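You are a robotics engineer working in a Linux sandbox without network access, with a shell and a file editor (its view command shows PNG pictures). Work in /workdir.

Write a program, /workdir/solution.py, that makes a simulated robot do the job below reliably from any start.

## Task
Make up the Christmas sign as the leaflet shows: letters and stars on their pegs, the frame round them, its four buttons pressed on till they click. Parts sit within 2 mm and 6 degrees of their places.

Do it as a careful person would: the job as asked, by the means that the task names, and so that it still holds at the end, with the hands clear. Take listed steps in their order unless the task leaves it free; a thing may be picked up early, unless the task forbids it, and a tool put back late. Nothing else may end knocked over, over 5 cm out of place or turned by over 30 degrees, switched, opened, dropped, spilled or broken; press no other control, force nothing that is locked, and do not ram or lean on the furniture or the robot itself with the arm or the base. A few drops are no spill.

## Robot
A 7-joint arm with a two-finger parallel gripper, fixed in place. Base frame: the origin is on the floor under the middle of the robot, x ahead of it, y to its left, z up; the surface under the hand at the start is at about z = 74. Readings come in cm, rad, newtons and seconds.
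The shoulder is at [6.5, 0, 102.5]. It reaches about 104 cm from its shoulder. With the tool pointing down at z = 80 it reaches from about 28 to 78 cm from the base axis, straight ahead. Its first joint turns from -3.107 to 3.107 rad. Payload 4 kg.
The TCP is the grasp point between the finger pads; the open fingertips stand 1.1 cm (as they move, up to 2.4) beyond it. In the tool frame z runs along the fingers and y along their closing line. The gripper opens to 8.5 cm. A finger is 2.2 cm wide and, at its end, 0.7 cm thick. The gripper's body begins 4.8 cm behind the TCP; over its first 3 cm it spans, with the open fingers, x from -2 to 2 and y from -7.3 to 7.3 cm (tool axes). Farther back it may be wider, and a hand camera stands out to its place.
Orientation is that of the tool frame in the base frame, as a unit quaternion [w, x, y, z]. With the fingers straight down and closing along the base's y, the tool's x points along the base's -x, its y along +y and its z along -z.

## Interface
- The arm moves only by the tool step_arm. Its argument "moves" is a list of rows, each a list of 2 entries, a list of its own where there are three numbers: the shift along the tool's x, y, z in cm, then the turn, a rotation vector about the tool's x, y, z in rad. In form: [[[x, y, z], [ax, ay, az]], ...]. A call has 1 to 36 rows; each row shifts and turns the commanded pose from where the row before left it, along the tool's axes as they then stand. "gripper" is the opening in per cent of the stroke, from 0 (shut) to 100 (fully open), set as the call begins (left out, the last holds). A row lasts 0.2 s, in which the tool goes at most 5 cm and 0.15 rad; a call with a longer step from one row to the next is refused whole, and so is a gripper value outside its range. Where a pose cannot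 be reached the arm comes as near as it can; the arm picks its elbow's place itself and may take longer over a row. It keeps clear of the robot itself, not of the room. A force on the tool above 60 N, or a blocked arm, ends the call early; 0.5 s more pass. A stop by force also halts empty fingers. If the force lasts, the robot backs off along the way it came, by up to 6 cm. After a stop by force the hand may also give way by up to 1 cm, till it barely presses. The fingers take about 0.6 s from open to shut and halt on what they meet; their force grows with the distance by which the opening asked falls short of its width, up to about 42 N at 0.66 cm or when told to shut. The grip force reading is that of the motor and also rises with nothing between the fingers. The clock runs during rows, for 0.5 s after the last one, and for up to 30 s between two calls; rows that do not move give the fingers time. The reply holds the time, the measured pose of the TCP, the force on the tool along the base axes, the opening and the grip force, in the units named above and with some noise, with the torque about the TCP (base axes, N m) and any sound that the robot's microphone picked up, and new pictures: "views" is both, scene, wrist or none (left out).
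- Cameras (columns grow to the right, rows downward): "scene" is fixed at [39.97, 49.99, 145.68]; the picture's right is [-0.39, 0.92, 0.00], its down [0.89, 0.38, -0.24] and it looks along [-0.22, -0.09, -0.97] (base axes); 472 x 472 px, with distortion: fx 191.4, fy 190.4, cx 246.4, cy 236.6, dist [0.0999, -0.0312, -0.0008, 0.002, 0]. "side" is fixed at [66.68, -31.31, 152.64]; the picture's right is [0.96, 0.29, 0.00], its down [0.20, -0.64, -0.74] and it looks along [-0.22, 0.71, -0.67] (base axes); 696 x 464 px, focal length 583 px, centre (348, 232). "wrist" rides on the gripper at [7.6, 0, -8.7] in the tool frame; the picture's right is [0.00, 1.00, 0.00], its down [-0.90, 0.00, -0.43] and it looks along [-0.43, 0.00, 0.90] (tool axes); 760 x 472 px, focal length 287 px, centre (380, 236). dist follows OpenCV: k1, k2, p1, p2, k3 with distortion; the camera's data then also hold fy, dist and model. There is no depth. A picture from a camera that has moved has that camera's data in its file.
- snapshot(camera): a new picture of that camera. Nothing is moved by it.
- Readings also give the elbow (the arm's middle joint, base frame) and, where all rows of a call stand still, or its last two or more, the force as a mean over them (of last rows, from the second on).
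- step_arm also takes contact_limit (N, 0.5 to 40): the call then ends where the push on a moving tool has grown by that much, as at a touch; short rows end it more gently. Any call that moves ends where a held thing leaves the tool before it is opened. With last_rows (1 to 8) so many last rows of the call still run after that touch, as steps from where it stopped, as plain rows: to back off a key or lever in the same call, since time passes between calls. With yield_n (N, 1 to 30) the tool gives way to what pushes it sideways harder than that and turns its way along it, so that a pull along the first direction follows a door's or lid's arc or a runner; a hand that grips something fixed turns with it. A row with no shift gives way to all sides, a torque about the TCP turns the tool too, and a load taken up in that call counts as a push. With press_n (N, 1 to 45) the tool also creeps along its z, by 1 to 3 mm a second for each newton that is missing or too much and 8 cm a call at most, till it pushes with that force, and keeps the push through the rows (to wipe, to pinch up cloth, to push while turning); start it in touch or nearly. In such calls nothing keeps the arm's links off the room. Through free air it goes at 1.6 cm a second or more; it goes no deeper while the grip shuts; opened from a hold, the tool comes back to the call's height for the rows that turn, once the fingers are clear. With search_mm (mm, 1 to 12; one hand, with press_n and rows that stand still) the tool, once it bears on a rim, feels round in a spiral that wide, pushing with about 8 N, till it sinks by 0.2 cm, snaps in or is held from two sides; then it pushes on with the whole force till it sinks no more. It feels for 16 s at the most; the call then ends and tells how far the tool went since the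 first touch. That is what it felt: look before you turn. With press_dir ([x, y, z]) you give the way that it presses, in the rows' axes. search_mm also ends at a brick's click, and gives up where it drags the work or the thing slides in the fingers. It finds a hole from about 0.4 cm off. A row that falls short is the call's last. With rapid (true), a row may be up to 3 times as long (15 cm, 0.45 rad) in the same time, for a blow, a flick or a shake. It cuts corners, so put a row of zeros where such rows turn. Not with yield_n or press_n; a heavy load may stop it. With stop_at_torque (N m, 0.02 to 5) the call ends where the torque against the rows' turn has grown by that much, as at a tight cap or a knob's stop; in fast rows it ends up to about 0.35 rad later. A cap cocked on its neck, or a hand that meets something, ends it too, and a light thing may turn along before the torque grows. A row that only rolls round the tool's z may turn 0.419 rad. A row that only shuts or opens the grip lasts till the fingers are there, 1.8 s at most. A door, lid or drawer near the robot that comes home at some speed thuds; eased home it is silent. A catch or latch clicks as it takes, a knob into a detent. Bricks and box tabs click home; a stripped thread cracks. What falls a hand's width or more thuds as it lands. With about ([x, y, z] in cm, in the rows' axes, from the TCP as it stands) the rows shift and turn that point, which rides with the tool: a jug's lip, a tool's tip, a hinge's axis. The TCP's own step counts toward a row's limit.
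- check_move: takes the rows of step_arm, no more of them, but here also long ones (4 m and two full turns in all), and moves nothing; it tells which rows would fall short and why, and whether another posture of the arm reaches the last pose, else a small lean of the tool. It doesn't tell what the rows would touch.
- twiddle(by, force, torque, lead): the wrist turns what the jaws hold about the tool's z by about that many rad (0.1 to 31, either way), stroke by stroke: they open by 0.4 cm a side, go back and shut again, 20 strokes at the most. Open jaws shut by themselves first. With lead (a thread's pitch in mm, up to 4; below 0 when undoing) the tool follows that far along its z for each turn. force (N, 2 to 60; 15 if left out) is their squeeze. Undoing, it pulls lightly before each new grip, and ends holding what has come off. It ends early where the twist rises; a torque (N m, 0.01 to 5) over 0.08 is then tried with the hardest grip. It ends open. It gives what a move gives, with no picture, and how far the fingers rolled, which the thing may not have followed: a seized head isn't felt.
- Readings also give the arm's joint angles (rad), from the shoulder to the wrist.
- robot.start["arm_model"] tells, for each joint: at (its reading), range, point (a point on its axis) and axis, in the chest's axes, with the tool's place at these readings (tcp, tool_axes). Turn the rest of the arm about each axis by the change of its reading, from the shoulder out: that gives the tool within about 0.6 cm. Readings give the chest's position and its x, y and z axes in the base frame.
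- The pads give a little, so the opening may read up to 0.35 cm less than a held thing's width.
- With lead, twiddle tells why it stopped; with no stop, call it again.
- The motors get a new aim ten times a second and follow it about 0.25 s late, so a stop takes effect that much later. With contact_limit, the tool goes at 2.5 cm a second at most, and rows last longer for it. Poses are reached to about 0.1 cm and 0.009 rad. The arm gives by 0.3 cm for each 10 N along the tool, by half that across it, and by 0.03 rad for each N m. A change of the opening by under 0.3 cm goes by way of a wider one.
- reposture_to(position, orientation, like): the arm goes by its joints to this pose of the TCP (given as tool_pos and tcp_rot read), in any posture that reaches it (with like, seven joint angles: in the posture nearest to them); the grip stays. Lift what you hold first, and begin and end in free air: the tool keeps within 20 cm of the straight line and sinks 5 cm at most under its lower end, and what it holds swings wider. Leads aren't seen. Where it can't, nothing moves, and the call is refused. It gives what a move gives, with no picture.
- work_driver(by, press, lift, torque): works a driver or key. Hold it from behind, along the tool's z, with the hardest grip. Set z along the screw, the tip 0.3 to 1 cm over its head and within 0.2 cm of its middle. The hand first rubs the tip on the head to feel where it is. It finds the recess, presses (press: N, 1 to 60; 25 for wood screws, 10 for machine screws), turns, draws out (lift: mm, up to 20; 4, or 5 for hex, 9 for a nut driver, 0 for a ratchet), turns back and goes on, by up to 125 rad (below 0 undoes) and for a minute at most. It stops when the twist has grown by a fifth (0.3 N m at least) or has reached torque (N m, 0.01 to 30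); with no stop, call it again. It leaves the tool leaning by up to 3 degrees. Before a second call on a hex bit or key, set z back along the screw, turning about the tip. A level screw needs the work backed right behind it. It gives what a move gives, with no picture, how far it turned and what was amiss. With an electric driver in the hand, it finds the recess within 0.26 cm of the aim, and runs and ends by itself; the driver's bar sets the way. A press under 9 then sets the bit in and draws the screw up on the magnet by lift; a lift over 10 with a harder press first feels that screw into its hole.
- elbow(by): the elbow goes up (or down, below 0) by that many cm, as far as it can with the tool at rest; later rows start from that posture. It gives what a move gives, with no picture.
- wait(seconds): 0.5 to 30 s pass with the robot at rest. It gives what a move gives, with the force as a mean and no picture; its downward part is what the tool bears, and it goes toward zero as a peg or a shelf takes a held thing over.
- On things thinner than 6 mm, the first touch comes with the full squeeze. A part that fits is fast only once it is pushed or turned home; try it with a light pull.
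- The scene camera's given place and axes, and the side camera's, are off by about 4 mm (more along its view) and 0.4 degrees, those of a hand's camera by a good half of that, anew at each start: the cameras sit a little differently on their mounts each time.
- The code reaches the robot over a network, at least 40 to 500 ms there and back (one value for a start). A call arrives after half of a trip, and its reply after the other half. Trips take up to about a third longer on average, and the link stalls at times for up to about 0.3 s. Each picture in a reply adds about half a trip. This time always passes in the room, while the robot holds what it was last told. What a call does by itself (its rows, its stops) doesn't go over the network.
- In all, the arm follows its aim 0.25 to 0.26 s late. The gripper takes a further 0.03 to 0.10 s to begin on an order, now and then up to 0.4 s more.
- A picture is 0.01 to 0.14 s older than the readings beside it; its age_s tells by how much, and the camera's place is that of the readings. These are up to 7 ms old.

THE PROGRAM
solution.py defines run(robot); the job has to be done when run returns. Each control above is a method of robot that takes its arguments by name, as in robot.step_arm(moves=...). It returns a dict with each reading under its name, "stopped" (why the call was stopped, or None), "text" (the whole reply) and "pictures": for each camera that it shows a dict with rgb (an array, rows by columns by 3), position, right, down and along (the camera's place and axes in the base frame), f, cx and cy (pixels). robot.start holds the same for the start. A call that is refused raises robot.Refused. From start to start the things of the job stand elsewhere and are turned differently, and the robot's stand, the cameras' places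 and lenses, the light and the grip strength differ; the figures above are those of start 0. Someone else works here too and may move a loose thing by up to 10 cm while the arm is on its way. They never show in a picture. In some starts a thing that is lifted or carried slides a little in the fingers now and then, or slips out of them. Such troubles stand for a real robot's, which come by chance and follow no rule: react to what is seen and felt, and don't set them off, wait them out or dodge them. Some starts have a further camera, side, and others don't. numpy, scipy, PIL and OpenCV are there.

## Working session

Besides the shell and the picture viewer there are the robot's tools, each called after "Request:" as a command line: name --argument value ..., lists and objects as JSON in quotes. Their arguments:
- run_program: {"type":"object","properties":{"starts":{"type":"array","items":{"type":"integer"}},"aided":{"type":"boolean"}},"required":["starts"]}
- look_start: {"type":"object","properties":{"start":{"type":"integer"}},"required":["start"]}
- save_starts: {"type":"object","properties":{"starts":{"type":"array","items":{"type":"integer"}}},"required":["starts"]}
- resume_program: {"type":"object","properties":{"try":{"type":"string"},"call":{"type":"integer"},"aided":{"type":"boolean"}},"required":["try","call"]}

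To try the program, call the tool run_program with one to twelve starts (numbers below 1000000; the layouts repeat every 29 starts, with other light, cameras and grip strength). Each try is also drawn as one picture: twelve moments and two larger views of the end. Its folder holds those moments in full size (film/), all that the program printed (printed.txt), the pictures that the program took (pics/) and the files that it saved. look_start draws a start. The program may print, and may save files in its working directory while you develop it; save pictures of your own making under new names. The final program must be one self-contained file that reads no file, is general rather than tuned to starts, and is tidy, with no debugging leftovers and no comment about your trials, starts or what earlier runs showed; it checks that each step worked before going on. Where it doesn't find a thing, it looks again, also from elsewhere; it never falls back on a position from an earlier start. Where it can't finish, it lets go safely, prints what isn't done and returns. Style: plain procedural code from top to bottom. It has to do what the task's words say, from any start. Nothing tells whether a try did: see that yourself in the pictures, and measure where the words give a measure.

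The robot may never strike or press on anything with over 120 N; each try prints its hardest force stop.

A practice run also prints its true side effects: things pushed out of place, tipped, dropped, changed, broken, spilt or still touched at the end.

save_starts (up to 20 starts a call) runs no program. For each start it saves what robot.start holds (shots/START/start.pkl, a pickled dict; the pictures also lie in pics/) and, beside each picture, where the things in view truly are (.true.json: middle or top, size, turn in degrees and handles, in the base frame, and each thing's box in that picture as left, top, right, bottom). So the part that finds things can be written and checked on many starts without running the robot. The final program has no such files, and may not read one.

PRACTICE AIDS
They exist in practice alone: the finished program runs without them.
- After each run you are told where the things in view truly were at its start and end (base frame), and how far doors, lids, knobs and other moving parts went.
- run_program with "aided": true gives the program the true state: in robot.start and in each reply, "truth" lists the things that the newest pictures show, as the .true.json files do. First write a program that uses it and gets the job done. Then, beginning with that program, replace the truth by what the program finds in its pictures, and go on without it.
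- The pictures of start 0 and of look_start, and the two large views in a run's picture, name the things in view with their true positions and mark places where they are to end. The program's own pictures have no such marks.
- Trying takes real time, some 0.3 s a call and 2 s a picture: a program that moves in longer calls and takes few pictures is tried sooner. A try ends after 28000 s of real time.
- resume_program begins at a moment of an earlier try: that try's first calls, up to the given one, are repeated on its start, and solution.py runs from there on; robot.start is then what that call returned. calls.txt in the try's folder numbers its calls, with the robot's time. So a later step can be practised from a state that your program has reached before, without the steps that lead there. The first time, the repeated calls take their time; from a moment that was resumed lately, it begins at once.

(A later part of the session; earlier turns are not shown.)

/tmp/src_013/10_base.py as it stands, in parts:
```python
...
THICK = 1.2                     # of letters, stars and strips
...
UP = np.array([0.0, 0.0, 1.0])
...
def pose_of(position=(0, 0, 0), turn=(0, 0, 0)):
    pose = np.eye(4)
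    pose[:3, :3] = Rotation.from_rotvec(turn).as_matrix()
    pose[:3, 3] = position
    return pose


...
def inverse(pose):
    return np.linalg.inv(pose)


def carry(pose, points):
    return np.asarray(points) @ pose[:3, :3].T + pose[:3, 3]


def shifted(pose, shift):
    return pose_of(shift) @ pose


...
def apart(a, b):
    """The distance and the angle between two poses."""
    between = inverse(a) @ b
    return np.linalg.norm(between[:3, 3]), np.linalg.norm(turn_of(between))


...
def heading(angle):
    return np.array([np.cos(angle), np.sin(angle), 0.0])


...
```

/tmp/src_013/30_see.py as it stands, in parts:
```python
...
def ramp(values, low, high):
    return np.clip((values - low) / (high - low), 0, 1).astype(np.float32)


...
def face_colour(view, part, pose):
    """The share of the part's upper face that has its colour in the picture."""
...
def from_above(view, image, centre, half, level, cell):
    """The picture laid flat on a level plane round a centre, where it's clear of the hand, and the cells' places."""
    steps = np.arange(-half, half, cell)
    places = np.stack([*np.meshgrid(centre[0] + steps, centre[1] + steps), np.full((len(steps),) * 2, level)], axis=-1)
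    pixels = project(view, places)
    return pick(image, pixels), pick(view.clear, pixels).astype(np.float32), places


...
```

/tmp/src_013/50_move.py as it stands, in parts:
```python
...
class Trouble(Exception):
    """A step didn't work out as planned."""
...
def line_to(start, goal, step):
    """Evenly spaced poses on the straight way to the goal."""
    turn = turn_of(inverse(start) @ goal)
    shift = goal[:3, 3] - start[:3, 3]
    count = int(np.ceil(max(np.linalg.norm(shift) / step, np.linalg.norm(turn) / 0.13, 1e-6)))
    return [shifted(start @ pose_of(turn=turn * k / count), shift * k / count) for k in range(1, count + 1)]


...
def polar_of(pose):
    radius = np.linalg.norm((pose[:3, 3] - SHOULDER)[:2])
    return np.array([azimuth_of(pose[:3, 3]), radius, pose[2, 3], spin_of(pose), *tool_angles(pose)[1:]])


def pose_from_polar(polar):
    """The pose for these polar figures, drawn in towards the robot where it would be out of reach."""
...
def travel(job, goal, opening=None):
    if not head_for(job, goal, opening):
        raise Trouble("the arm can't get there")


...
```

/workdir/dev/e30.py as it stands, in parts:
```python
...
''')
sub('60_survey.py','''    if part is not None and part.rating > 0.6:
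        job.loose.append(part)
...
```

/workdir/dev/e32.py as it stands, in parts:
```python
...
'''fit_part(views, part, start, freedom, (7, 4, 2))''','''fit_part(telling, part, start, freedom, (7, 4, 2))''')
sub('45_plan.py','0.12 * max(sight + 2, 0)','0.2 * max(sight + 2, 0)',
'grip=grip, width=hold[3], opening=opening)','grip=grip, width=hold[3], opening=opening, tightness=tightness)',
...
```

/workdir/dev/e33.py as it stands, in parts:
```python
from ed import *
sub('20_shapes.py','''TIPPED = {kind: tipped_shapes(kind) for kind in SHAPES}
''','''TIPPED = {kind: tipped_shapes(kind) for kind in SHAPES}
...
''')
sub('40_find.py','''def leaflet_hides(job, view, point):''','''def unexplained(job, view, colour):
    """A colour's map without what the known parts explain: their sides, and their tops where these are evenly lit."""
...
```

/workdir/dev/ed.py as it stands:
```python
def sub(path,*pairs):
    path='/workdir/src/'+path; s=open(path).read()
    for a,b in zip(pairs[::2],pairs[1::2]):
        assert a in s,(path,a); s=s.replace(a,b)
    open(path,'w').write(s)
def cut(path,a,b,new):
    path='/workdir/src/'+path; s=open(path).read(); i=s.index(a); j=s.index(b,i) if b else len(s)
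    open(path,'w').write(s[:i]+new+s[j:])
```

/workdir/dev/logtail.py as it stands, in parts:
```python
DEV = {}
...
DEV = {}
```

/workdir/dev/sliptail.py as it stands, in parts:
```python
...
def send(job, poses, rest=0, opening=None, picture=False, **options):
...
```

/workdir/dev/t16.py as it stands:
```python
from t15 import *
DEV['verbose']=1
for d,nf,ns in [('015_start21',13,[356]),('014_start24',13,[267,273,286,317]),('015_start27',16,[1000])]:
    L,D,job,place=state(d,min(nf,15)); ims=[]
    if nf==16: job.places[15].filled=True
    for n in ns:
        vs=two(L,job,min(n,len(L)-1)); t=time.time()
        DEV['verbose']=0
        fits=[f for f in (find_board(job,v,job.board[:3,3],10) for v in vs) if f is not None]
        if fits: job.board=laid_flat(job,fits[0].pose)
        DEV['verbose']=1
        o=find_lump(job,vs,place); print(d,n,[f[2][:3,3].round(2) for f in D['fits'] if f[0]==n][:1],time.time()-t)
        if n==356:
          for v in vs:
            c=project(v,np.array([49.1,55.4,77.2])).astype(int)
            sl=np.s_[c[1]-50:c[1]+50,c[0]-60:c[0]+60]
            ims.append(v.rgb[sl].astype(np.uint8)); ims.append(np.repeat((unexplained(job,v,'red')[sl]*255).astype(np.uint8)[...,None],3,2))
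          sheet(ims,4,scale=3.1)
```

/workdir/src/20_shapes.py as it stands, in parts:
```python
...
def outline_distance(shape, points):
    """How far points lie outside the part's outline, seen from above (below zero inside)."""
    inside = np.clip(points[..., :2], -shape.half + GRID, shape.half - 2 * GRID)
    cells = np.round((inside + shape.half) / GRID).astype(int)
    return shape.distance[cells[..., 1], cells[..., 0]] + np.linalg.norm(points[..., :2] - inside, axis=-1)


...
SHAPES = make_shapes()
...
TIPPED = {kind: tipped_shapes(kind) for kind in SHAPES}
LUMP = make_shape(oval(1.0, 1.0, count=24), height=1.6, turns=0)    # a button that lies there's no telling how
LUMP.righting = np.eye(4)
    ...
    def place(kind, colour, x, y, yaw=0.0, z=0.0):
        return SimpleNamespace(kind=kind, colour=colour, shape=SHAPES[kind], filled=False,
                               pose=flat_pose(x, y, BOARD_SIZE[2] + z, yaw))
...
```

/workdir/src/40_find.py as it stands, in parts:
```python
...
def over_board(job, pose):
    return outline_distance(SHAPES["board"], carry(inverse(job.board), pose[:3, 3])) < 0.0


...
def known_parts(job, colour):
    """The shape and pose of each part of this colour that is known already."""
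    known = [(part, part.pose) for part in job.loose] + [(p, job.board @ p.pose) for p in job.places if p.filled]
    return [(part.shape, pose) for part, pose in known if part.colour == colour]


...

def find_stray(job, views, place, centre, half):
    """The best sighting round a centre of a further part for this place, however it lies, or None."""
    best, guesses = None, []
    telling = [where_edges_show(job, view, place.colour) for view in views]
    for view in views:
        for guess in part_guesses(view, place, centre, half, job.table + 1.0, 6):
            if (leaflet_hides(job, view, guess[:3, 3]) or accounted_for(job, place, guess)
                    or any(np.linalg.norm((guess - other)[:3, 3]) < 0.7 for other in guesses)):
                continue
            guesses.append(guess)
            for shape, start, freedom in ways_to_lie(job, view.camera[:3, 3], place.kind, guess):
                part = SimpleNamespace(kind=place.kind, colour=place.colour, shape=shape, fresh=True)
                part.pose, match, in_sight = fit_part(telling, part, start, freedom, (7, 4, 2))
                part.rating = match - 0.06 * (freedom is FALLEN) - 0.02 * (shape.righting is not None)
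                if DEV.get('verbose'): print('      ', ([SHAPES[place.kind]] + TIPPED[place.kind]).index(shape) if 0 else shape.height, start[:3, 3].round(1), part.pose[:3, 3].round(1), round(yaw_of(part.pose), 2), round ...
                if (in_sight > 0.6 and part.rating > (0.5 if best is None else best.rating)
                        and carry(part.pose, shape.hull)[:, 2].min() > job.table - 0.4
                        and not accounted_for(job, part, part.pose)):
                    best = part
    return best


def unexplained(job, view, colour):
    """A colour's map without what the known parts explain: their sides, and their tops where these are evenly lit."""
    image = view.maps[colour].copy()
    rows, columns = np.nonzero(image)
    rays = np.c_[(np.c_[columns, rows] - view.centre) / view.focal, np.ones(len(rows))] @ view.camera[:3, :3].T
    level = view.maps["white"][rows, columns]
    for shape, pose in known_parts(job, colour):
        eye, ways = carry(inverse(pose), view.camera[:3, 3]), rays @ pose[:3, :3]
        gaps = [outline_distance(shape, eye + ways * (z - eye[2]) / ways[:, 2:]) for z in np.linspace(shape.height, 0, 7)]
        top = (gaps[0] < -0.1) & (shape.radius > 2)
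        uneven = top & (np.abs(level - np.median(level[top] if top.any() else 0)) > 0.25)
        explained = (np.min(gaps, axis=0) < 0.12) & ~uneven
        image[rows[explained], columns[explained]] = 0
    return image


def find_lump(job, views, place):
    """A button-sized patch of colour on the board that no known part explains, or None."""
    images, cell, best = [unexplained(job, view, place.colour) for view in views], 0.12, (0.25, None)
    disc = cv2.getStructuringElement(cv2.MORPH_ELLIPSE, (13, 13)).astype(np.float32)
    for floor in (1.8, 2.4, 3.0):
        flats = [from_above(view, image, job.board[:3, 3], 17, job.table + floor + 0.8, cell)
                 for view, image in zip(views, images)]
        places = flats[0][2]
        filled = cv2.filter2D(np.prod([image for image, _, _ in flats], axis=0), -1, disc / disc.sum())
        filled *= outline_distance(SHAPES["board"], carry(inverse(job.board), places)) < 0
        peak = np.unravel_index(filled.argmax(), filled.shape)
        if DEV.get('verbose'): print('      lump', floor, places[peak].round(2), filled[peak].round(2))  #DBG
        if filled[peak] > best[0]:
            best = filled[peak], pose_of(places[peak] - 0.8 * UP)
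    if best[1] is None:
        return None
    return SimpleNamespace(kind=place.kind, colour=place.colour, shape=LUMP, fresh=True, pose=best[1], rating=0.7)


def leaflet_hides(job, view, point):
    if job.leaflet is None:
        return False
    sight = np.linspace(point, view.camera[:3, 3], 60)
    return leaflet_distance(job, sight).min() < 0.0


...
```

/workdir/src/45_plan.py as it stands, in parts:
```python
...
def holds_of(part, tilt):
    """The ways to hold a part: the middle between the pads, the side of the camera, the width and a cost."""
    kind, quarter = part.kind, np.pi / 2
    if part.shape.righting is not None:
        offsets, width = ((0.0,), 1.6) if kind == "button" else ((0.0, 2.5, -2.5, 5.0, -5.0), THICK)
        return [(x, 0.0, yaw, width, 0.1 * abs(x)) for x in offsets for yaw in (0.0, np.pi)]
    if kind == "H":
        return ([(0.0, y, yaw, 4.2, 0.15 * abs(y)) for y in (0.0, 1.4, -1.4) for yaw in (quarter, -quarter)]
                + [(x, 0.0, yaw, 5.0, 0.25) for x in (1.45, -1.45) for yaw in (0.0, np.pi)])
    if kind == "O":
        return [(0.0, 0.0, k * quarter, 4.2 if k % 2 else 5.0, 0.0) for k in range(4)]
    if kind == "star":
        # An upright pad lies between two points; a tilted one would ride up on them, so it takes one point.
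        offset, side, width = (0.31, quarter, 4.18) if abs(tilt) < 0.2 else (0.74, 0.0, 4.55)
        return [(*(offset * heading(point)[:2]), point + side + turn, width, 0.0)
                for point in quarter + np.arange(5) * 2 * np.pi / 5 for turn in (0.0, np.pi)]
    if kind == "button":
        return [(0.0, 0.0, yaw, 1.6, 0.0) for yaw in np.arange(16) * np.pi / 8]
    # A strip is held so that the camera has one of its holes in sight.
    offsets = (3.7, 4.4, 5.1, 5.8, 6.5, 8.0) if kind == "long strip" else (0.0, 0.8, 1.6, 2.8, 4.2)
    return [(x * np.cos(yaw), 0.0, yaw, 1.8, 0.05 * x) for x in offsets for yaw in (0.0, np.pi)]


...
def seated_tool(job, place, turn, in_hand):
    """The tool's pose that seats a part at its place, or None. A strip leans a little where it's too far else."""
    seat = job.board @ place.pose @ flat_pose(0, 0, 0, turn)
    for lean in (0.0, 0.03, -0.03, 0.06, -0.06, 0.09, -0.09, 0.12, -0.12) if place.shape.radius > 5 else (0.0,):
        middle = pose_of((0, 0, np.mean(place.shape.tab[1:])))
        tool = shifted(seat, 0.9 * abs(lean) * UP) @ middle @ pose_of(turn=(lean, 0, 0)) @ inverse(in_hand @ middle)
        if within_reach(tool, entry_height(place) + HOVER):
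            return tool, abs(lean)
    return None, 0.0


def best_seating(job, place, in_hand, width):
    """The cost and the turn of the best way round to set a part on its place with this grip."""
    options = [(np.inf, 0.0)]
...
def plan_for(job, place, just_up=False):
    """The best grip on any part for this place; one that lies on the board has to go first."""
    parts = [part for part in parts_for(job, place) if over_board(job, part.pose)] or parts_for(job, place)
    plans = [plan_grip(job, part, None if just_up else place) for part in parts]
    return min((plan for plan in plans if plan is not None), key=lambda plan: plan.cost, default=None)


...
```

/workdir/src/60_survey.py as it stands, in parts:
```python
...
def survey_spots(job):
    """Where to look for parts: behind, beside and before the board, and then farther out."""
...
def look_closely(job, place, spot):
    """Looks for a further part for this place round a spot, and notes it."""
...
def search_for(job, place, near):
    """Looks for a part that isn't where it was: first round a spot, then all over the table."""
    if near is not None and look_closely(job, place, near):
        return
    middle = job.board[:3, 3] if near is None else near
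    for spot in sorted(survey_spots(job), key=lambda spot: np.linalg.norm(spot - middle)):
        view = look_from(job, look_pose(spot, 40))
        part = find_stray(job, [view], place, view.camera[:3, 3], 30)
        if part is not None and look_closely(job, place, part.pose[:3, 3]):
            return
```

View /tmp/a.png

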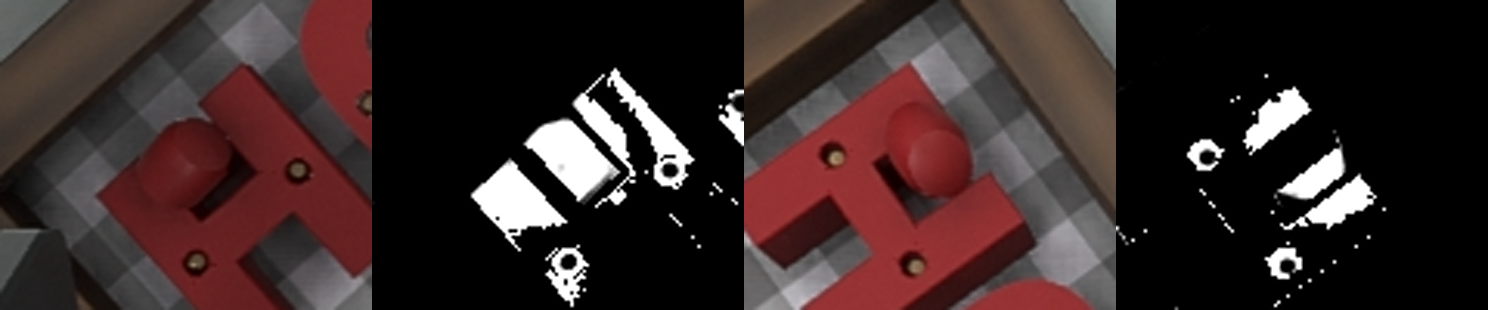

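```bash
cd /workdir/dev && cat > e34.py <<'E'
from ed import *
cut('40_find.py','def unexplained(job','def leaflet_hides(','''def unexplained(job, view, colour):
    """A picture that is 1 where something of this colour lies beside or on the known parts, 0 where it may, else -1."""
    rows, columns = np.nonzero(view.maps[colour] > 0.5)
    rays = np.c_[(np.c_[columns, rows] - view.centre) / view.focal, np.ones(len(rows))] @ view.camera[:3, :3].T
    shading = np.hypot(*np.gradient(cv2.GaussianBlur(view.maps["white"], (0, 0), 1.0)))[rows, columns]
    values, image = np.ones(len(rows)), np.full(view.clear.shape, -1.0, np.float32)
    for shape, pose in known_parts(job, colour):
        eye, ways = carry(inverse(pose), view.camera[:3, 3]), rays @ pose[:3, :3]
        gaps = [outline_distance(shape, eye + ways * (z - eye[2]) / ways[:, 2:]) for z in np.linspace(shape.height, 0, 7)]
        values[np.min(gaps, axis=0) < 0.12] = 0
        if shape.radius > 2:
            values[gaps[0] < -0.2] = 1.5 * ramp(shading[gaps[0] < -0.2], 0.02, 0.08) - 1
    image[rows, columns] = values
    return image


def find_lump(job, views, place):
    """A button-sized patch of colour on the board that no known part explains, or None."""
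    images, cell, peaks = [unexplained(job, view, place.colour) for view in views], 0.12, []
    disc = cv2.getStructuringElement(cv2.MORPH_ELLIPSE, (15, 15)).astype(np.float32)
    for floor in (1.8, 2.4, 3.0):
        flats, _, places = zip(*(from_above(view, image, job.board[:3, 3], 17, job.table + floor + 0.8, cell)
                                 for view, image in zip(views, images)))
        share = cv2.filter2D(np.mean(flats, axis=0), -1, disc / disc.sum())
        share *= outline_distance(SHAPES["board"], carry(inverse(job.board), places[0])) < 0
        peaks.append((share.max(), floor, places[0].reshape(-1, 3)[share.argmax()]))
    if DEV.get('verbose'): print('      lump', [(round(float(a), 2), c.round(2)) for a, b, c in peaks])  #DBG
    share, _, middle = max(peaks)
    if share < 0.15:
        return None
    return SimpleNamespace(kind=place.kind, colour=place.colour, shape=LUMP, fresh=True, rating=0.7,
                           pose=pose_of(middle - 0.8 * UP))


''')
E
PYTHONPATH=.:$PYTHONPATH python3 e34.py; sed -i "s/(unexplained(job,v,'red')\[sl\]\*255)/(unexplained(job,v,'red')[sl]*127+127)/" t16.py; python3 t16.py | grep -v 'board fit'
```

```text
      lump [(0.44, array([48.98, 55.45, 76.6 ])), (0.44, array([48.98, 55.33, 77.2 ])), (0.4, array([49.22, 54.97, 77.8 ]))]
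015_start21 356 [] 3.701648473739624
      lump [(0.53, array([55.53, 41.11, 76.65])), (0.5, array([55.53, 41.23, 77.25])), (0.41, array([55.41, 41.35, 77.85]))]
014_start24 267 [array([55.47, 41.23, 75.85])] 3.030634641647339
      lump [(0.14, array([55.52, 41.33, 76.65])), (0.12, array([55.4 , 41.21, 77.25])), (0.05, array([55.4 , 40.97, 77.85]))]
014_start24 273 [array([55.67, 41.23, 75.85])] 3.052414655685425
      lump [(0.45, array([55.64, 41.35, 76.65])), (0.44, array([55.52, 41.23, 77.25])), (0.36, array([55.4 , 41.11, 77.85]))]
014_start24 286 [array([55.56, 41.53, 76.17])] 3.188746213912964
      lump [(0.3, array([56.11, 41.36, 76.65])), (0.29, array([55.99, 41.24, 77.25])), (0.22, array([55.99, 41.  , 77.85]))]
014_start24 317 [array([56.01, 41.25, 75.85])] 3.1193597316741943
      lump [(-0.0, array([29.37, 34.01, 76.58])), (-0.0, array([29.37, 34.01, 77.18])), (-0.0, array([29.37, 34.01, 77.78]))]
015_start27 1000 [] 3.2457456588745117
```

View /tmp/a.png

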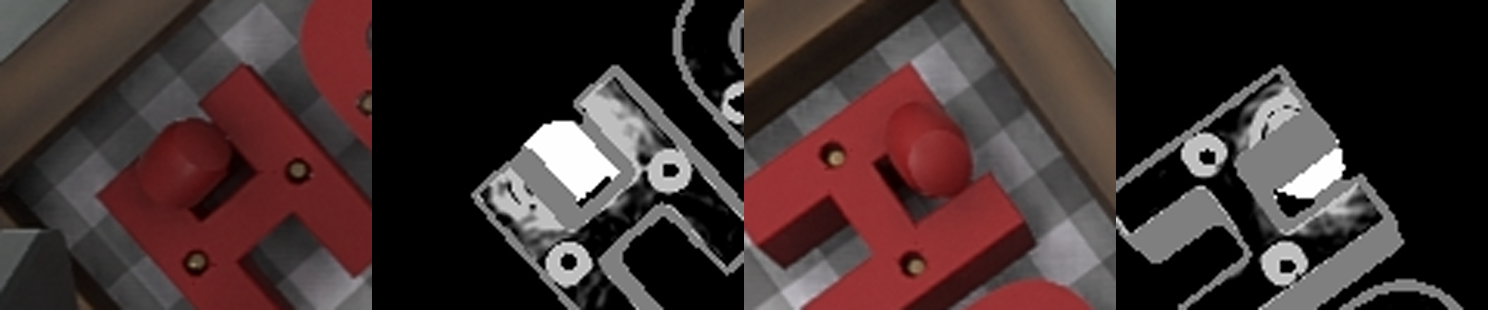

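```bash
cd /workdir/dev && cat > e35.py <<'E'
from ed import *
sub('20_shapes.py','height=1.6, turns=0)    # a button that lies there\'s no telling how','height=1.1, turns=0)    # stands for a button that lies askew')
sub('40_find.py','''        flats, _, places = zip(*(from_above(view, image, job.board[:3, 3], 17, job.table + floor + 0.8, cell)
                                 for view, image in zip(views, images)))
        share = cv2.filter2D(np.mean(flats, axis=0), -1, disc / disc.sum())
''','''        flats, clear, places = zip(*(from_above(view, image, job.board[:3, 3], 17, job.table + floor + 0.8, cell)
                                     for view, image in zip(views, images)))
        share = cv2.filter2D(np.mean(np.multiply(flats, clear), axis=0), -1, disc / disc.sum())
''','share < 0.15','share < 0.1')
sub('45_plan.py','''    if part.shape.righting is not None:
        offsets, width = ((0.0,), 1.6) if kind == "button" else ((0.0, 2.5, -2.5, 5.0, -5.0), THICK)
''','''    if part.shape in TIPPED[kind]:
        offsets, width = ((0.0,), 1.6) if kind == "button" else ((0.0, 2.5, -2.5, 5.0, -5.0), THICK)
'''.replace('part.shape in TIPPED[kind]','part.shape.righting is not None and part.shape is not LUMP'),
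'[(0.0, 0.0, yaw, 1.6, 0.0) for yaw in np.arange(16) * np.pi / 8]','[(0.0, 0.0, yaw, 2 * part.shape.radius, 0.0) for yaw in np.arange(16) * np.pi / 8]',
'''    """The best grip on any part for this place; one that lies on the board has to go first."""''','''    """The best grip on any part for this place, a near one by choice; one that lies on the board has to go first."""''',
'''    return min((plan for plan in plans if plan is not None), key=lambda plan: plan.cost, default=None)''',
'''    return min((plan for plan in plans if plan is not None), default=None,
               key=lambda plan: plan.cost + 0.04 * apart(plan.part.pose, job.board @ place.pose)[0])''')
sub('60_survey.py','''    seat = job.board @ place.pose
    if (part is None or part.rating < 0.6) and min(face_colour(view, place, seat) for view in views) > 0.8:
        part = SimpleNamespace(kind=place.kind, colour=place.colour, shape=place.shape, fresh=True, pose=seat, rating=0.7)
    if part is None or part.rating < 0.6:
        return False
    job.loose.append(part)
    return True
''','''    seat = job.board @ place.pose
    if part is None or part.rating < 0.6:
        if min(face_colour(view, place, seat) for view in views) > 0.8:
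            part = sighting(place, place.shape, seat)
        else:
            part = find_lump(job, views, place) if place.kind == "button" else None
            if part is not None: print('   lump', DEV['n'], part.pose[:3, 3].round(2))  #DBG
    if part is not None:
        job.loose.append(part)
    return part is not None
''','''    """Looks for a part that isn't where it was: first round a spot, then all over the table."""
    if near is not None and look_closely(job, place, near):
        return
    middle = job.board[:3, 3] if near is None else near
    for spot in sorted(survey_spots(job), key=lambda spot: np.linalg.norm(spot - middle)):
''','''    """Looks for a part that isn't where it was: first round a spot or on the board, then all over the table."""
    middle = job.board[:3, 3] if near is None else near
    if look_closely(job, place, middle):
        return
    for spot in sorted(survey_spots(job), key=lambda spot: np.linalg.norm(spot - middle)):
''')
sub('40_find.py','''    if share < 0.1:
        return None
    return SimpleNamespace(kind=place.kind, colour=place.colour, shape=LUMP, fresh=True, rating=0.7,
                           pose=pose_of(middle - 0.8 * UP))
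''','''    return sighting(place, LUMP, pose_of(middle - 0.8 * UP)) if share > 0.1 else None
''','''                part = SimpleNamespace(kind=place.kind, colour=place.colour, shape=shape, fresh=True)
''','''                part = sighting(place, shape, start)
''','''def find_stray(job''','''def sighting(place, shape, pose):
    return SimpleNamespace(kind=place.kind, colour=place.colour, shape=shape, pose=pose, rating=0.7, fresh=True)


def find_stray(job''')
E
PYTHONPATH=.:$PYTHONPATH python3 e35.py
cat > droptail.py <<'E'


_board_places, _fill, _pick_up = board_places, fill, pick_up
def board_places():
    steps = _board_places()
    for step in steps[:-1]:
        for place in step: place.filled = True
    return steps
def pair_cost(job, a, b): return 0
def fill(job, place):
    if place.filled: return
    DEV.setdefault('rng', np.random.default_rng(int(abs(job.robot.start['tool_pos'][0]) * 1000) + SEED))
    DEV['left'] = DROPS
    try: _fill(job, place)
    except Trouble as t: print('GAVE UP', t); job.loose = [p for p in job.loose if not over_board(job, p.pose)]
def pick_up(job, plan):
    _pick_up(job, plan)
    if DEV['left'] and job.held.shape.righting is None and job.held.firm:
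        DEV['left'] -= 1
        at = DEV['rng'].uniform((-11.5, -7), (11.5, 7))
        goal = pose_from_polar(polar_of(job.aim) * (0, 0, 0, 1, 1, 1) + np.r_[polar_of(job.board @ pose_of((*at, 8.4)))[:3], 0, 0, 0])
        travel(job, goal)
        print('DROP', DEV['n'], carry(inverse(job.board) @ job.tool, job.held.in_hand[:3, 3]).round(1))
        job.lost_at, job.held = carry(job.tool, job.held.in_hand[:3, 3]), None
        send(job, line_to(job.aim, shifted(job.aim, 6 * heading(DEV['rng'].uniform(0, 6.3)) * 0.6), 1.2), opening=job.opening + 0.9)
        raise Trouble('dropped on purpose')
ATTEMPTS = 30
SEED, DROPS = 0, 2
E
cd /workdir; grep -n "red button t" runs/015_start26/dbg.txt runs/015_start27/dbg.txt | head -20 | cut -c1-80; grep -n -B3 "red button t 731" runs/015_start26/dbg.txt | cut -c1-100; grep -m1 -B3 "red button t" runs/015_start27/dbg.txt | cut -c1-100; head -5 runs/015_start26/calls.txt | cut -c1-150; sed -n '276,282p' runs/015_start26/calls.txt | cut -c1-150
```

```text
runs/015_start26/dbg.txt:269:red button t 731.2 cost 0.1 0.0 grip [0.  0.  2.8] 
runs/015_start26/dbg.txt:277:red button t 759.0 cost 0.1 0.0 grip [0.  0.  2.8] 
runs/015_start26/dbg.txt:295:red button t 792.3 cost 0.1 0.0 grip [0.  0.  2.8] 
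runs/015_start26/dbg.txt:309:red button t 817.8 cost 0.6 0.0 grip [0.  0.  2.8] 
runs/015_start26/dbg.txt:320:red button t 846.3 cost 0.6 0.0 grip [0.  0.  2.8] 
runs/015_start26/dbg.txt:335:red button t 881.2 cost 3.2 0.0 grip [0.6 0.  2.9] 
runs/015_start26/dbg.txt:344:red button t 922.2 cost 0.6 0.0 grip [0.  0.  2.8] 
runs/015_start27/dbg.txt:236:red button t 688.0 cost 1.2 0.0 grip [0.6 0.2 3. ] 
runs/015_start27/dbg.txt:251:red button t 727.4 cost 0.8 0.0 grip [0.1 0.3 2.9] 
runs/015_start27/dbg.txt:264:red button t 761.7 cost 0.1 0.0 grip [0.  0.  2.8] 
runs/015_start27/dbg.txt:282:red button t 792.5 cost 0.3 0.0 grip [-0.1 -0.2  2.
266-   far end at last 0.46 [-0.1 -1.1  0.5] 0.04 -0.7
267-   insert True [-0.03  0.31  0.  ] [-0.1 -1.1  0.5] [ 0.01 -0.02 -0.05] 1.81
268-   verify 279 0.88 [-0.18 -0.16  0.06] [ 0.039  0.012 -0.002]
269:red button t 731.2 cost 0.1 0.0 grip [0.  0.  2.8] [ 0.39 -0.    0.  ] [ 1.1  0.9  0.1  1.2 -0.1
   far end at last 0.23 [-1.2 -0.9  0.2] 0.1 -0.2
   insert True [ 0.1  -0.15  0.15] [-1.2 -0.9  0.2] [-0.04  0.05  0.02] 1.81
   verify 244 0.87 [-0.07 -0.11  0.08] [ 0.029 -0.007  0.   ]
red button t 688.0 cost 1.2 0.0 grip [0.6 0.2 3. ] [ 0.39 -0.3   0.  ] [ 0.8  1.   0.2  0.9 -0.2  1.
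1 0.8 s step_arm
2 6.0 s step_arm
3 10.3 s step_arm
4 15.7 s step_arm
5 18.3 s elbow
276 726.9 s step_arm
277 728.2 s step_arm
278 729.6 s step_arm
279 731.2 s step_arm
280 737.5 s step_arm
281 739.2 s step_arm
282 741.2 s step_arm
```

```bash
cd /workdir && cat src/*.py dev/droptail.py dev/logtail.py > solution.py && python3 -c "import ast;ast.parse(open('solution.py').read())"
```

```text
(no output)
```

Request:
resume_program --try "015_start26" --call 279

```text
start 26: the program ran to its end; ended at 9234 s after 2570 calls; force stops 0; side effects: none; picture: runs/016_start26/film.png
truly, at the start (base frame, cm): gingham peg board middle [46.6, 43.4, 75.9], turned 136.0 degrees; thick red h middle [57.8, 17.7, 74.6], turned -19.0 degrees; thick red o middle [16.2, 43.0, 74.6], turned -157.0 degrees; thick green h middle [33.8, 66.6, 74.6], turned -144.0 degrees; thick green o middle [54.7, 7.1, 74.6], turned -154.0 degrees; thick white h middle [23.3, 68.6, 74.6], turned 167.0 degrees; thick white o middle [67.4, 29.8, 74.6], turned 163.0 degrees; thick star middle [28.9, 59.9, 74.6], turned -177.0 degrees; thick star middle [77.5, 37.3, 74.6], turned 45.0 degrees; long frame strip middle [34.9, 23.8, 74.6], turned -45.0 degrees; short frame strip middle [34.1, 55.8, 74.6], turned 47.0 degrees; long frame strip middle [35.5, 29.3, 74.6], turned -43.0 degrees; short frame strip middle [56.5, 28.0, 74.6], turned 46.0 degrees; corner button middle [24.2, 44.3, 74.7], turned 125.0 degrees; corner button middle [72.0, 24.3, 74.7], turned -44.0 degrees; corner button middle [34.5, 36.8, 74.7], turned -2.0 degrees
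truly, at the end (base frame, cm): gingham peg board middle [52.9, 43.2, 75.9], turned 131.0 degrees; thick red h middle [24.2, 45.4, 74.6], turned -82.0 degrees; thick red o middle [52.5, 38.2, 76.4], turned 131.0 degrees; thick green h middle [47.9, 43.5, 76.4], turned -48.0 degrees; thick green o middle [44.6, 47.3, 76.4], turned 131.0 degrees; thick white h middle [57.2, 43.7, 76.4], turned -49.0 degrees; thick white o middle [67.8, 30.8, 74.6], turned 161.0 degrees; thick star middle [61.4, 38.8, 76.4], turned -157.0 degrees; thick star middle [49.7, 51.9, 76.4], turned 130.0 degrees; long frame strip middle [26.2, 49.2, 74.9], turned 156.0 degrees; short frame strip middle [23.9, 50.0, 76.5], turned -146.0 degrees; long frame strip middle [24.4, 45.5, 75.8], turned 159.0 degrees; short frame strip middle [25.3, 47.9, 75.8], turned -23.0 degrees; corner button middle [24.0, 45.3, 77.1], turned 89.0 degrees; corner button middle [55.0, 27.6, 77.8], turned -14.0 degrees; corner button middle [52.5, 15.1, 74.8], turned 114.0 degrees
Not done: red H, brown long strip, brown long strip, brown short strip, brown short strip, red button, red button
real 10460 cpu 2382
```

```bash
cd /workdir && wc -l runs/016_start26/dbg.txt && dev/log.sh 016_start26 | head -120
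```

```text
2796 runs/016_start26/dbg.txt
== 016_start26
red button t 825.8 cost 0.1 0.0 grip [0.  0.  2.8] [ 0.39 -0.    0.  ] [ 0.7  0.7  0.6  0.
DROP 30 [9.  5.5 5.5]
red button: dropped on purpose
   found 35 1.6 [36.06 31.94 74.  ] 0.0 0.98
red button t 858.9 cost 0.1 0.0 grip [0.  0.  2.8] [ 1.18 -0.    0.  ] [ 0.   0.8 -0.9  1.
DROP 42 [-9.5 -2.   5.4]
red button: dropped on purpose
   found 46 1.6 [55.78 34.48 75.93] 0.24 0.92
red button t 904.9 cost 13.2 10.4 grip [0.6 0.  2.9] [ 0.  -0.3  0. ] [ 1.5  0.9  0.9  1.6 -0.4  0.7 -0.8]
   stop 50 stopped in row 4: the force on the tool changed by as much as was asked; the commanded pos False [-0.3 -0.1  2.5]
red button: a finger met something beside the part
red button t 944.5 cost 15.6 10.4 grip [0.6 0.  2.9] [ 0.  -0.3  0. ] [ 0.7  0.9 -0.2  1.3  0.6  1.1  0.5]
   stop 54 stopped in row 4: the force on the tool changed by as much as was asked; the commanded pos False [0.5 0.4 0.9]
red button: a finger met something beside the part
red button t 951.8 cost 18.1 10.4 grip [0.6 0.  2.9] [ 0.  -0.3  0. ] [ 0.7  0.9 -0.2  1.3  0.6  1.1  0.5]
   drag 55 [-1.1  2.8  0. ] [ 0.1 -0.5  3.9] [ 0.13 -0.    0.  ]
   stop 58 stopped in row 8: the force on the tool changed by as much as was asked; the commanded pos False [-0.3 -0.2  1. ]
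   resync 59 0.68 0.008
   dragged [0.1, 0.7, -0.7] [-1.22  2.9  -0.81]
red button: it lay too near other things for a grip
   found 63 1.5 [55.26 35.65 75.8 ] 0.0 0.7
red button t 976.4 cost 9.8 5.2 grip [ 0.9 -0.   2.8] [3.14 0.7  0.  ] [-0.1  0.9 -0.8  1.6  0.3  0.6  0.9]
   stop 67 stopped in row 6: the force on the tool changed by as much as was asked; the commanded pos False [0.3 0.3 0.1]
   put down 69 0.9 [55.1 16.3 76.7] [ 0.4 -0.5  0. ]
   found 77 1.6 [53.25 15.86 74.  ] 0.0 0.98
red button t 1037.9 cost 0.1 0.0 grip [0.  0.  2.8] [ 0.39 -0.    0.  ] [ 1.4  0.6  0.9  2
   stop 85 stopped in row 2: the force on the tool changed by as much as was asked; the commanded pos False [-0.4 -0.4  0.4]
red button: the hand met something
   stop 89 stopped in row 2: the force on the tool changed by as much as was asked; the commanded pos False [0.5 0.4 1.2]
   resync 89 0.51 0.011
red button: the hand met something
   stop 92 stopped in row 2: the force on the tool changed by as much as was asked; the commanded pos False [-0.3 -0.1  0.4]
red button: the hand met something
   stop 95 stopped in row 3: the force on the tool changed by as much as was asked; the commanded pos False [-0.2  0.4  0.4]
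red button: the hand met something
   stop 98 stopped in row 3: the force on the tool changed by as much as was asked; the commanded pos False [ 0.1 -0.3  1.1]
   resync 98 0.45 0.017
red button: the hand met something
   stop 101 stopped in row 2: the force on the tool changed by as much as was asked; the commanded pos False [-0.8 -0.6  1.9]
red button: the hand met something
   stop 104 stopped in row 2: the force on the tool changed by as much as was asked; the commanded pos False [-0.1  0.1  1.5]
red button: the hand met something
   stop 107 stopped in row 3: the force on the tool changed by as much as was asked; the commanded pos False [-0.1  0.1  1.5]
red button: the hand met something
   stop 110 stopped in row 3: the force on the tool changed by as much as was asked; the commanded pos False [ 0.2 -0.1  0.7]
red button: the hand met something
   stop 114 stopped in row 2: the force on the tool changed by as much as was asked; the commanded pos False [ 0.6  0.1 -0.2]
   resync 114 0.56 0.012
red button: the hand met something
   resync 116 0.21 0.019
   stop 119 stopped in row 4: the force on the tool changed by as much as was asked; the commanded pos False [0.8 1.  0.6]
   insert False [-0.04  0.06  0.65] [0.8 1.  0.6] [0.04 0.   0.  ] 1.6
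red button: the part didn't go down on its pegs
   stop 124 stopped in row 4: the force on the tool changed by as much as was asked; the commanded pos False [0.3 1.  0.5]
   insert False [0.02 0.04 0.64] [0.3 1.  0.5] [0.01 0.02 0.02] 1.6
red button: the part didn't go down on its pegs
   resync 128 0.27 0.017
   stop 129 stopped in row 4: the force on the tool changed by as much as was asked; the commanded pos False [0.  1.2 2.1]
   insert False [-0.05  0.05  0.64] [0.  1.2 2.1] [-0.02 -0.01  0.  ] 1.6
red button: the part didn't go down on its pegs
   insert True [-0.    0.07  0.64] [ 0.8 -0.2  9.6] [ 0.04 -0.19 -0.01] 1.6
red button: the part didn't go down on its pegs
   no board 136
   poke 142 [ 0.03 -0.02  0.09] [-1.4 -0.1  5.5] [ 0.05 -0.01 -0.02]
red button: the part missed its pegs
   stop 147 stopped in row 5: the force on the tool changed by as much as was asked; the commanded pos False [-0.2  1.7  1.2]
   insert False [0.03 0.09 0.64] [-4.3  2.4 11.2] [ 0.02  0.01 -0.06] 1.6
red button: the part didn't go down on its pegs
   put down 148 1.0 [34.5 36.8 76.6] [ 0.88 -0.07 -0.01]
   found 154 False [34.51 36.6  74.  ] 0.0 1.0
red button t 1194.0 cost 0.0 0.0 grip [0.  0.  2.8] [ 1.18 -0.    0.  ] [ 0.2  0.6 -0.7  1
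   click '' [-6.4 -3.1 19.4]
   resync 172 0.68 0.011
red button t 1243.8 cost 0.3 0.0 grip [0.  0.  2.8] [ 1.18 -0.    0.  ] [ 0.7  0.7  0.3  1
DROP 184 [-10.1   2.3   5.5]
red button: dropped on purpose
   found 188 1.6 [55.22 37.07 75.8 ] 0.0 0.94
red button t 1273.7 cost 11.3 8.7 grip [0.6 0.  2.9] [ 0.  -0.3  0. ] [ 1.6  0.8  0.9  1.8 -0.4  0.6 -0.8]
   stop 192 stopped in row 5: the force on the tool changed by as much as was asked; the commanded pos False [ 0.5 -0.7  0.9]
red button: the fingers didn't close on the part
   found 198 1.6 [54.66 37.54 75.82] 0.16 0.83
red button t 1313.3 cost 13.8 8.7 grip [0.6 0.  2.9] [ 0.  -0.3  0. ] [ 1.5  0.8  0.8  1.7 -0.3  0.6 -0.9]
   stop 203 stopped in row 4: the force on the tool changed by as much as was asked; the commanded pos False [-0.2  0.4  0. ]
red button: the fingers didn't close on the part
   found 209 1.6 [55.59 36.54 75.8 ] 0.0 0.97
red button t 1356.9 cost 16.9 11.8 grip [0.6 0.  2.9] [ 0.  -0.3  0. ] [ 1.5  0.9  0.9  1.7 -0.5  0.6 -0.7]
   drag 209 [-2.8  1.1  0. ] [0. 0. 4.] [ 0.82 -0.    0.  ]
   stop 215 stopped in row 8: the force on the tool changed by as much as was asked; the commanded pos False [0.6 0.1 1.1]
   dragged [0.4, 0.1, 2.1] [-2.65  1.09 -0.41]
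red button: it lay too near other things for a grip
   found 221 1.6 [54.66 36.72 75.8 ] 0.0 0.9
red button t 1394.8 cost 10.8 8.2 grip [0.6 0.  2.9] [ 0.  -0.3  0. ] [ 1.6  0.8  0.9  1.7 -0.4  0.6 -0.7]
   pregrasp 223 0.6 [0.02  0.009]
   stop 226 stopped in row 5: the force on the tool changed by as much as was asked; the commanded pos False [-0.5  0.   1.2]
red button: the fingers didn't close on the part
   found 232 1.6 [54.15 37.11 75.8 ] 0.0 0.78
red button t 1433.6 cost 10.5 5.2 grip [0.6 0.  2.9] [ 0.  -0.3  0. ] [ 1.6  0.9  1.   1.7 -0.6  0.7 -0.6]
   stop 236 stopped in row 5: the force on the tool changed by as much as was asked; the commanded pos False [-0.2  0.   0.3]
red button: the fingers didn't close on the part
   found 242 1.6 [53.56 37.59 75.74] 0.14 0.82
red button t 1472.2 cost 6.3 1.2 grip [0.6 0.  2.9] [ 0.  -0.3  0. ] [ 1.5  0.8  0.9  1.7 -0.4  0.6 -0.8]
   pregrasp 244 0.68 [0.178 0.007]
   stop 246 stopped in row 6: the force on the tool changed by as much as was asked; the commanded pos False [0.  0.4 0.7]
   resync 248 0.76 0.014
red button: the fingers didn't close on the part
   found 252 1.6 [53.44 37.48 75.9 ] 0.24 0.69
red button t 1507.0 cost 14.1 2.9 grip [0.6 0.  2.9] [ 0.  -0.3  0. ] [ 1.6  0.9  1.   1.7 -0.5  0.6 -0.7]
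   drag 252 [-2.1  2.1  0. ] [0.3 0.5 3.9] [ 0.77 -0.    0.  ]
   resync 254 0.1 0.019
   dragged [0.6, -0.8, 2.9] [-2.1   2.01 -0.34]
   resync 259 0.53 0.007
red button: it lay too near other things for a grip
   found 263 1.6 [52.76 38.04 75.8 ] 0.0 0.63
red button t 1555.2 cost 5.5 1.2 grip [0.6 0.  2.9] [ 0.  -0.3  0. ] [ 1.6  0.9  0.9  1.7 -0.4  0.6 -0.8]
   pregrasp 265 0.68 [0.106 0.17 ]
   resync 269 0.89 0.013
red button: the fingers didn't close on the part
   resync 270 0.84 0.004
   found 273 1.6 [52.92 37.78 75.81] 0.15 0.78Traceback (most recent call last):
  File "<stdin>", line 22, in <module>
BrokenPipeError: [Errno 32] Broken pipe
```

View /workdir/runs/016_start26/film.png

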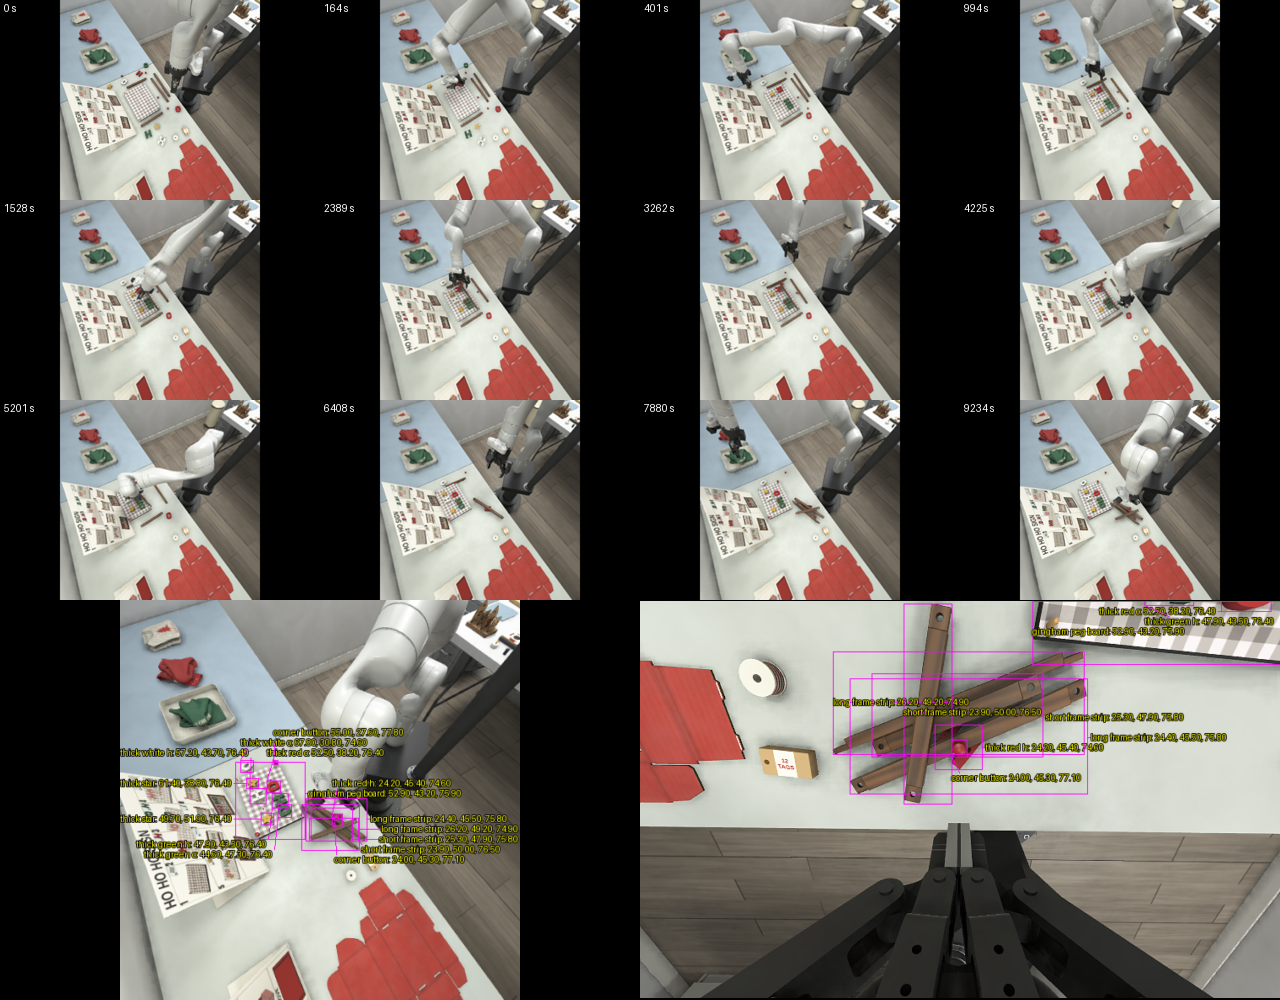

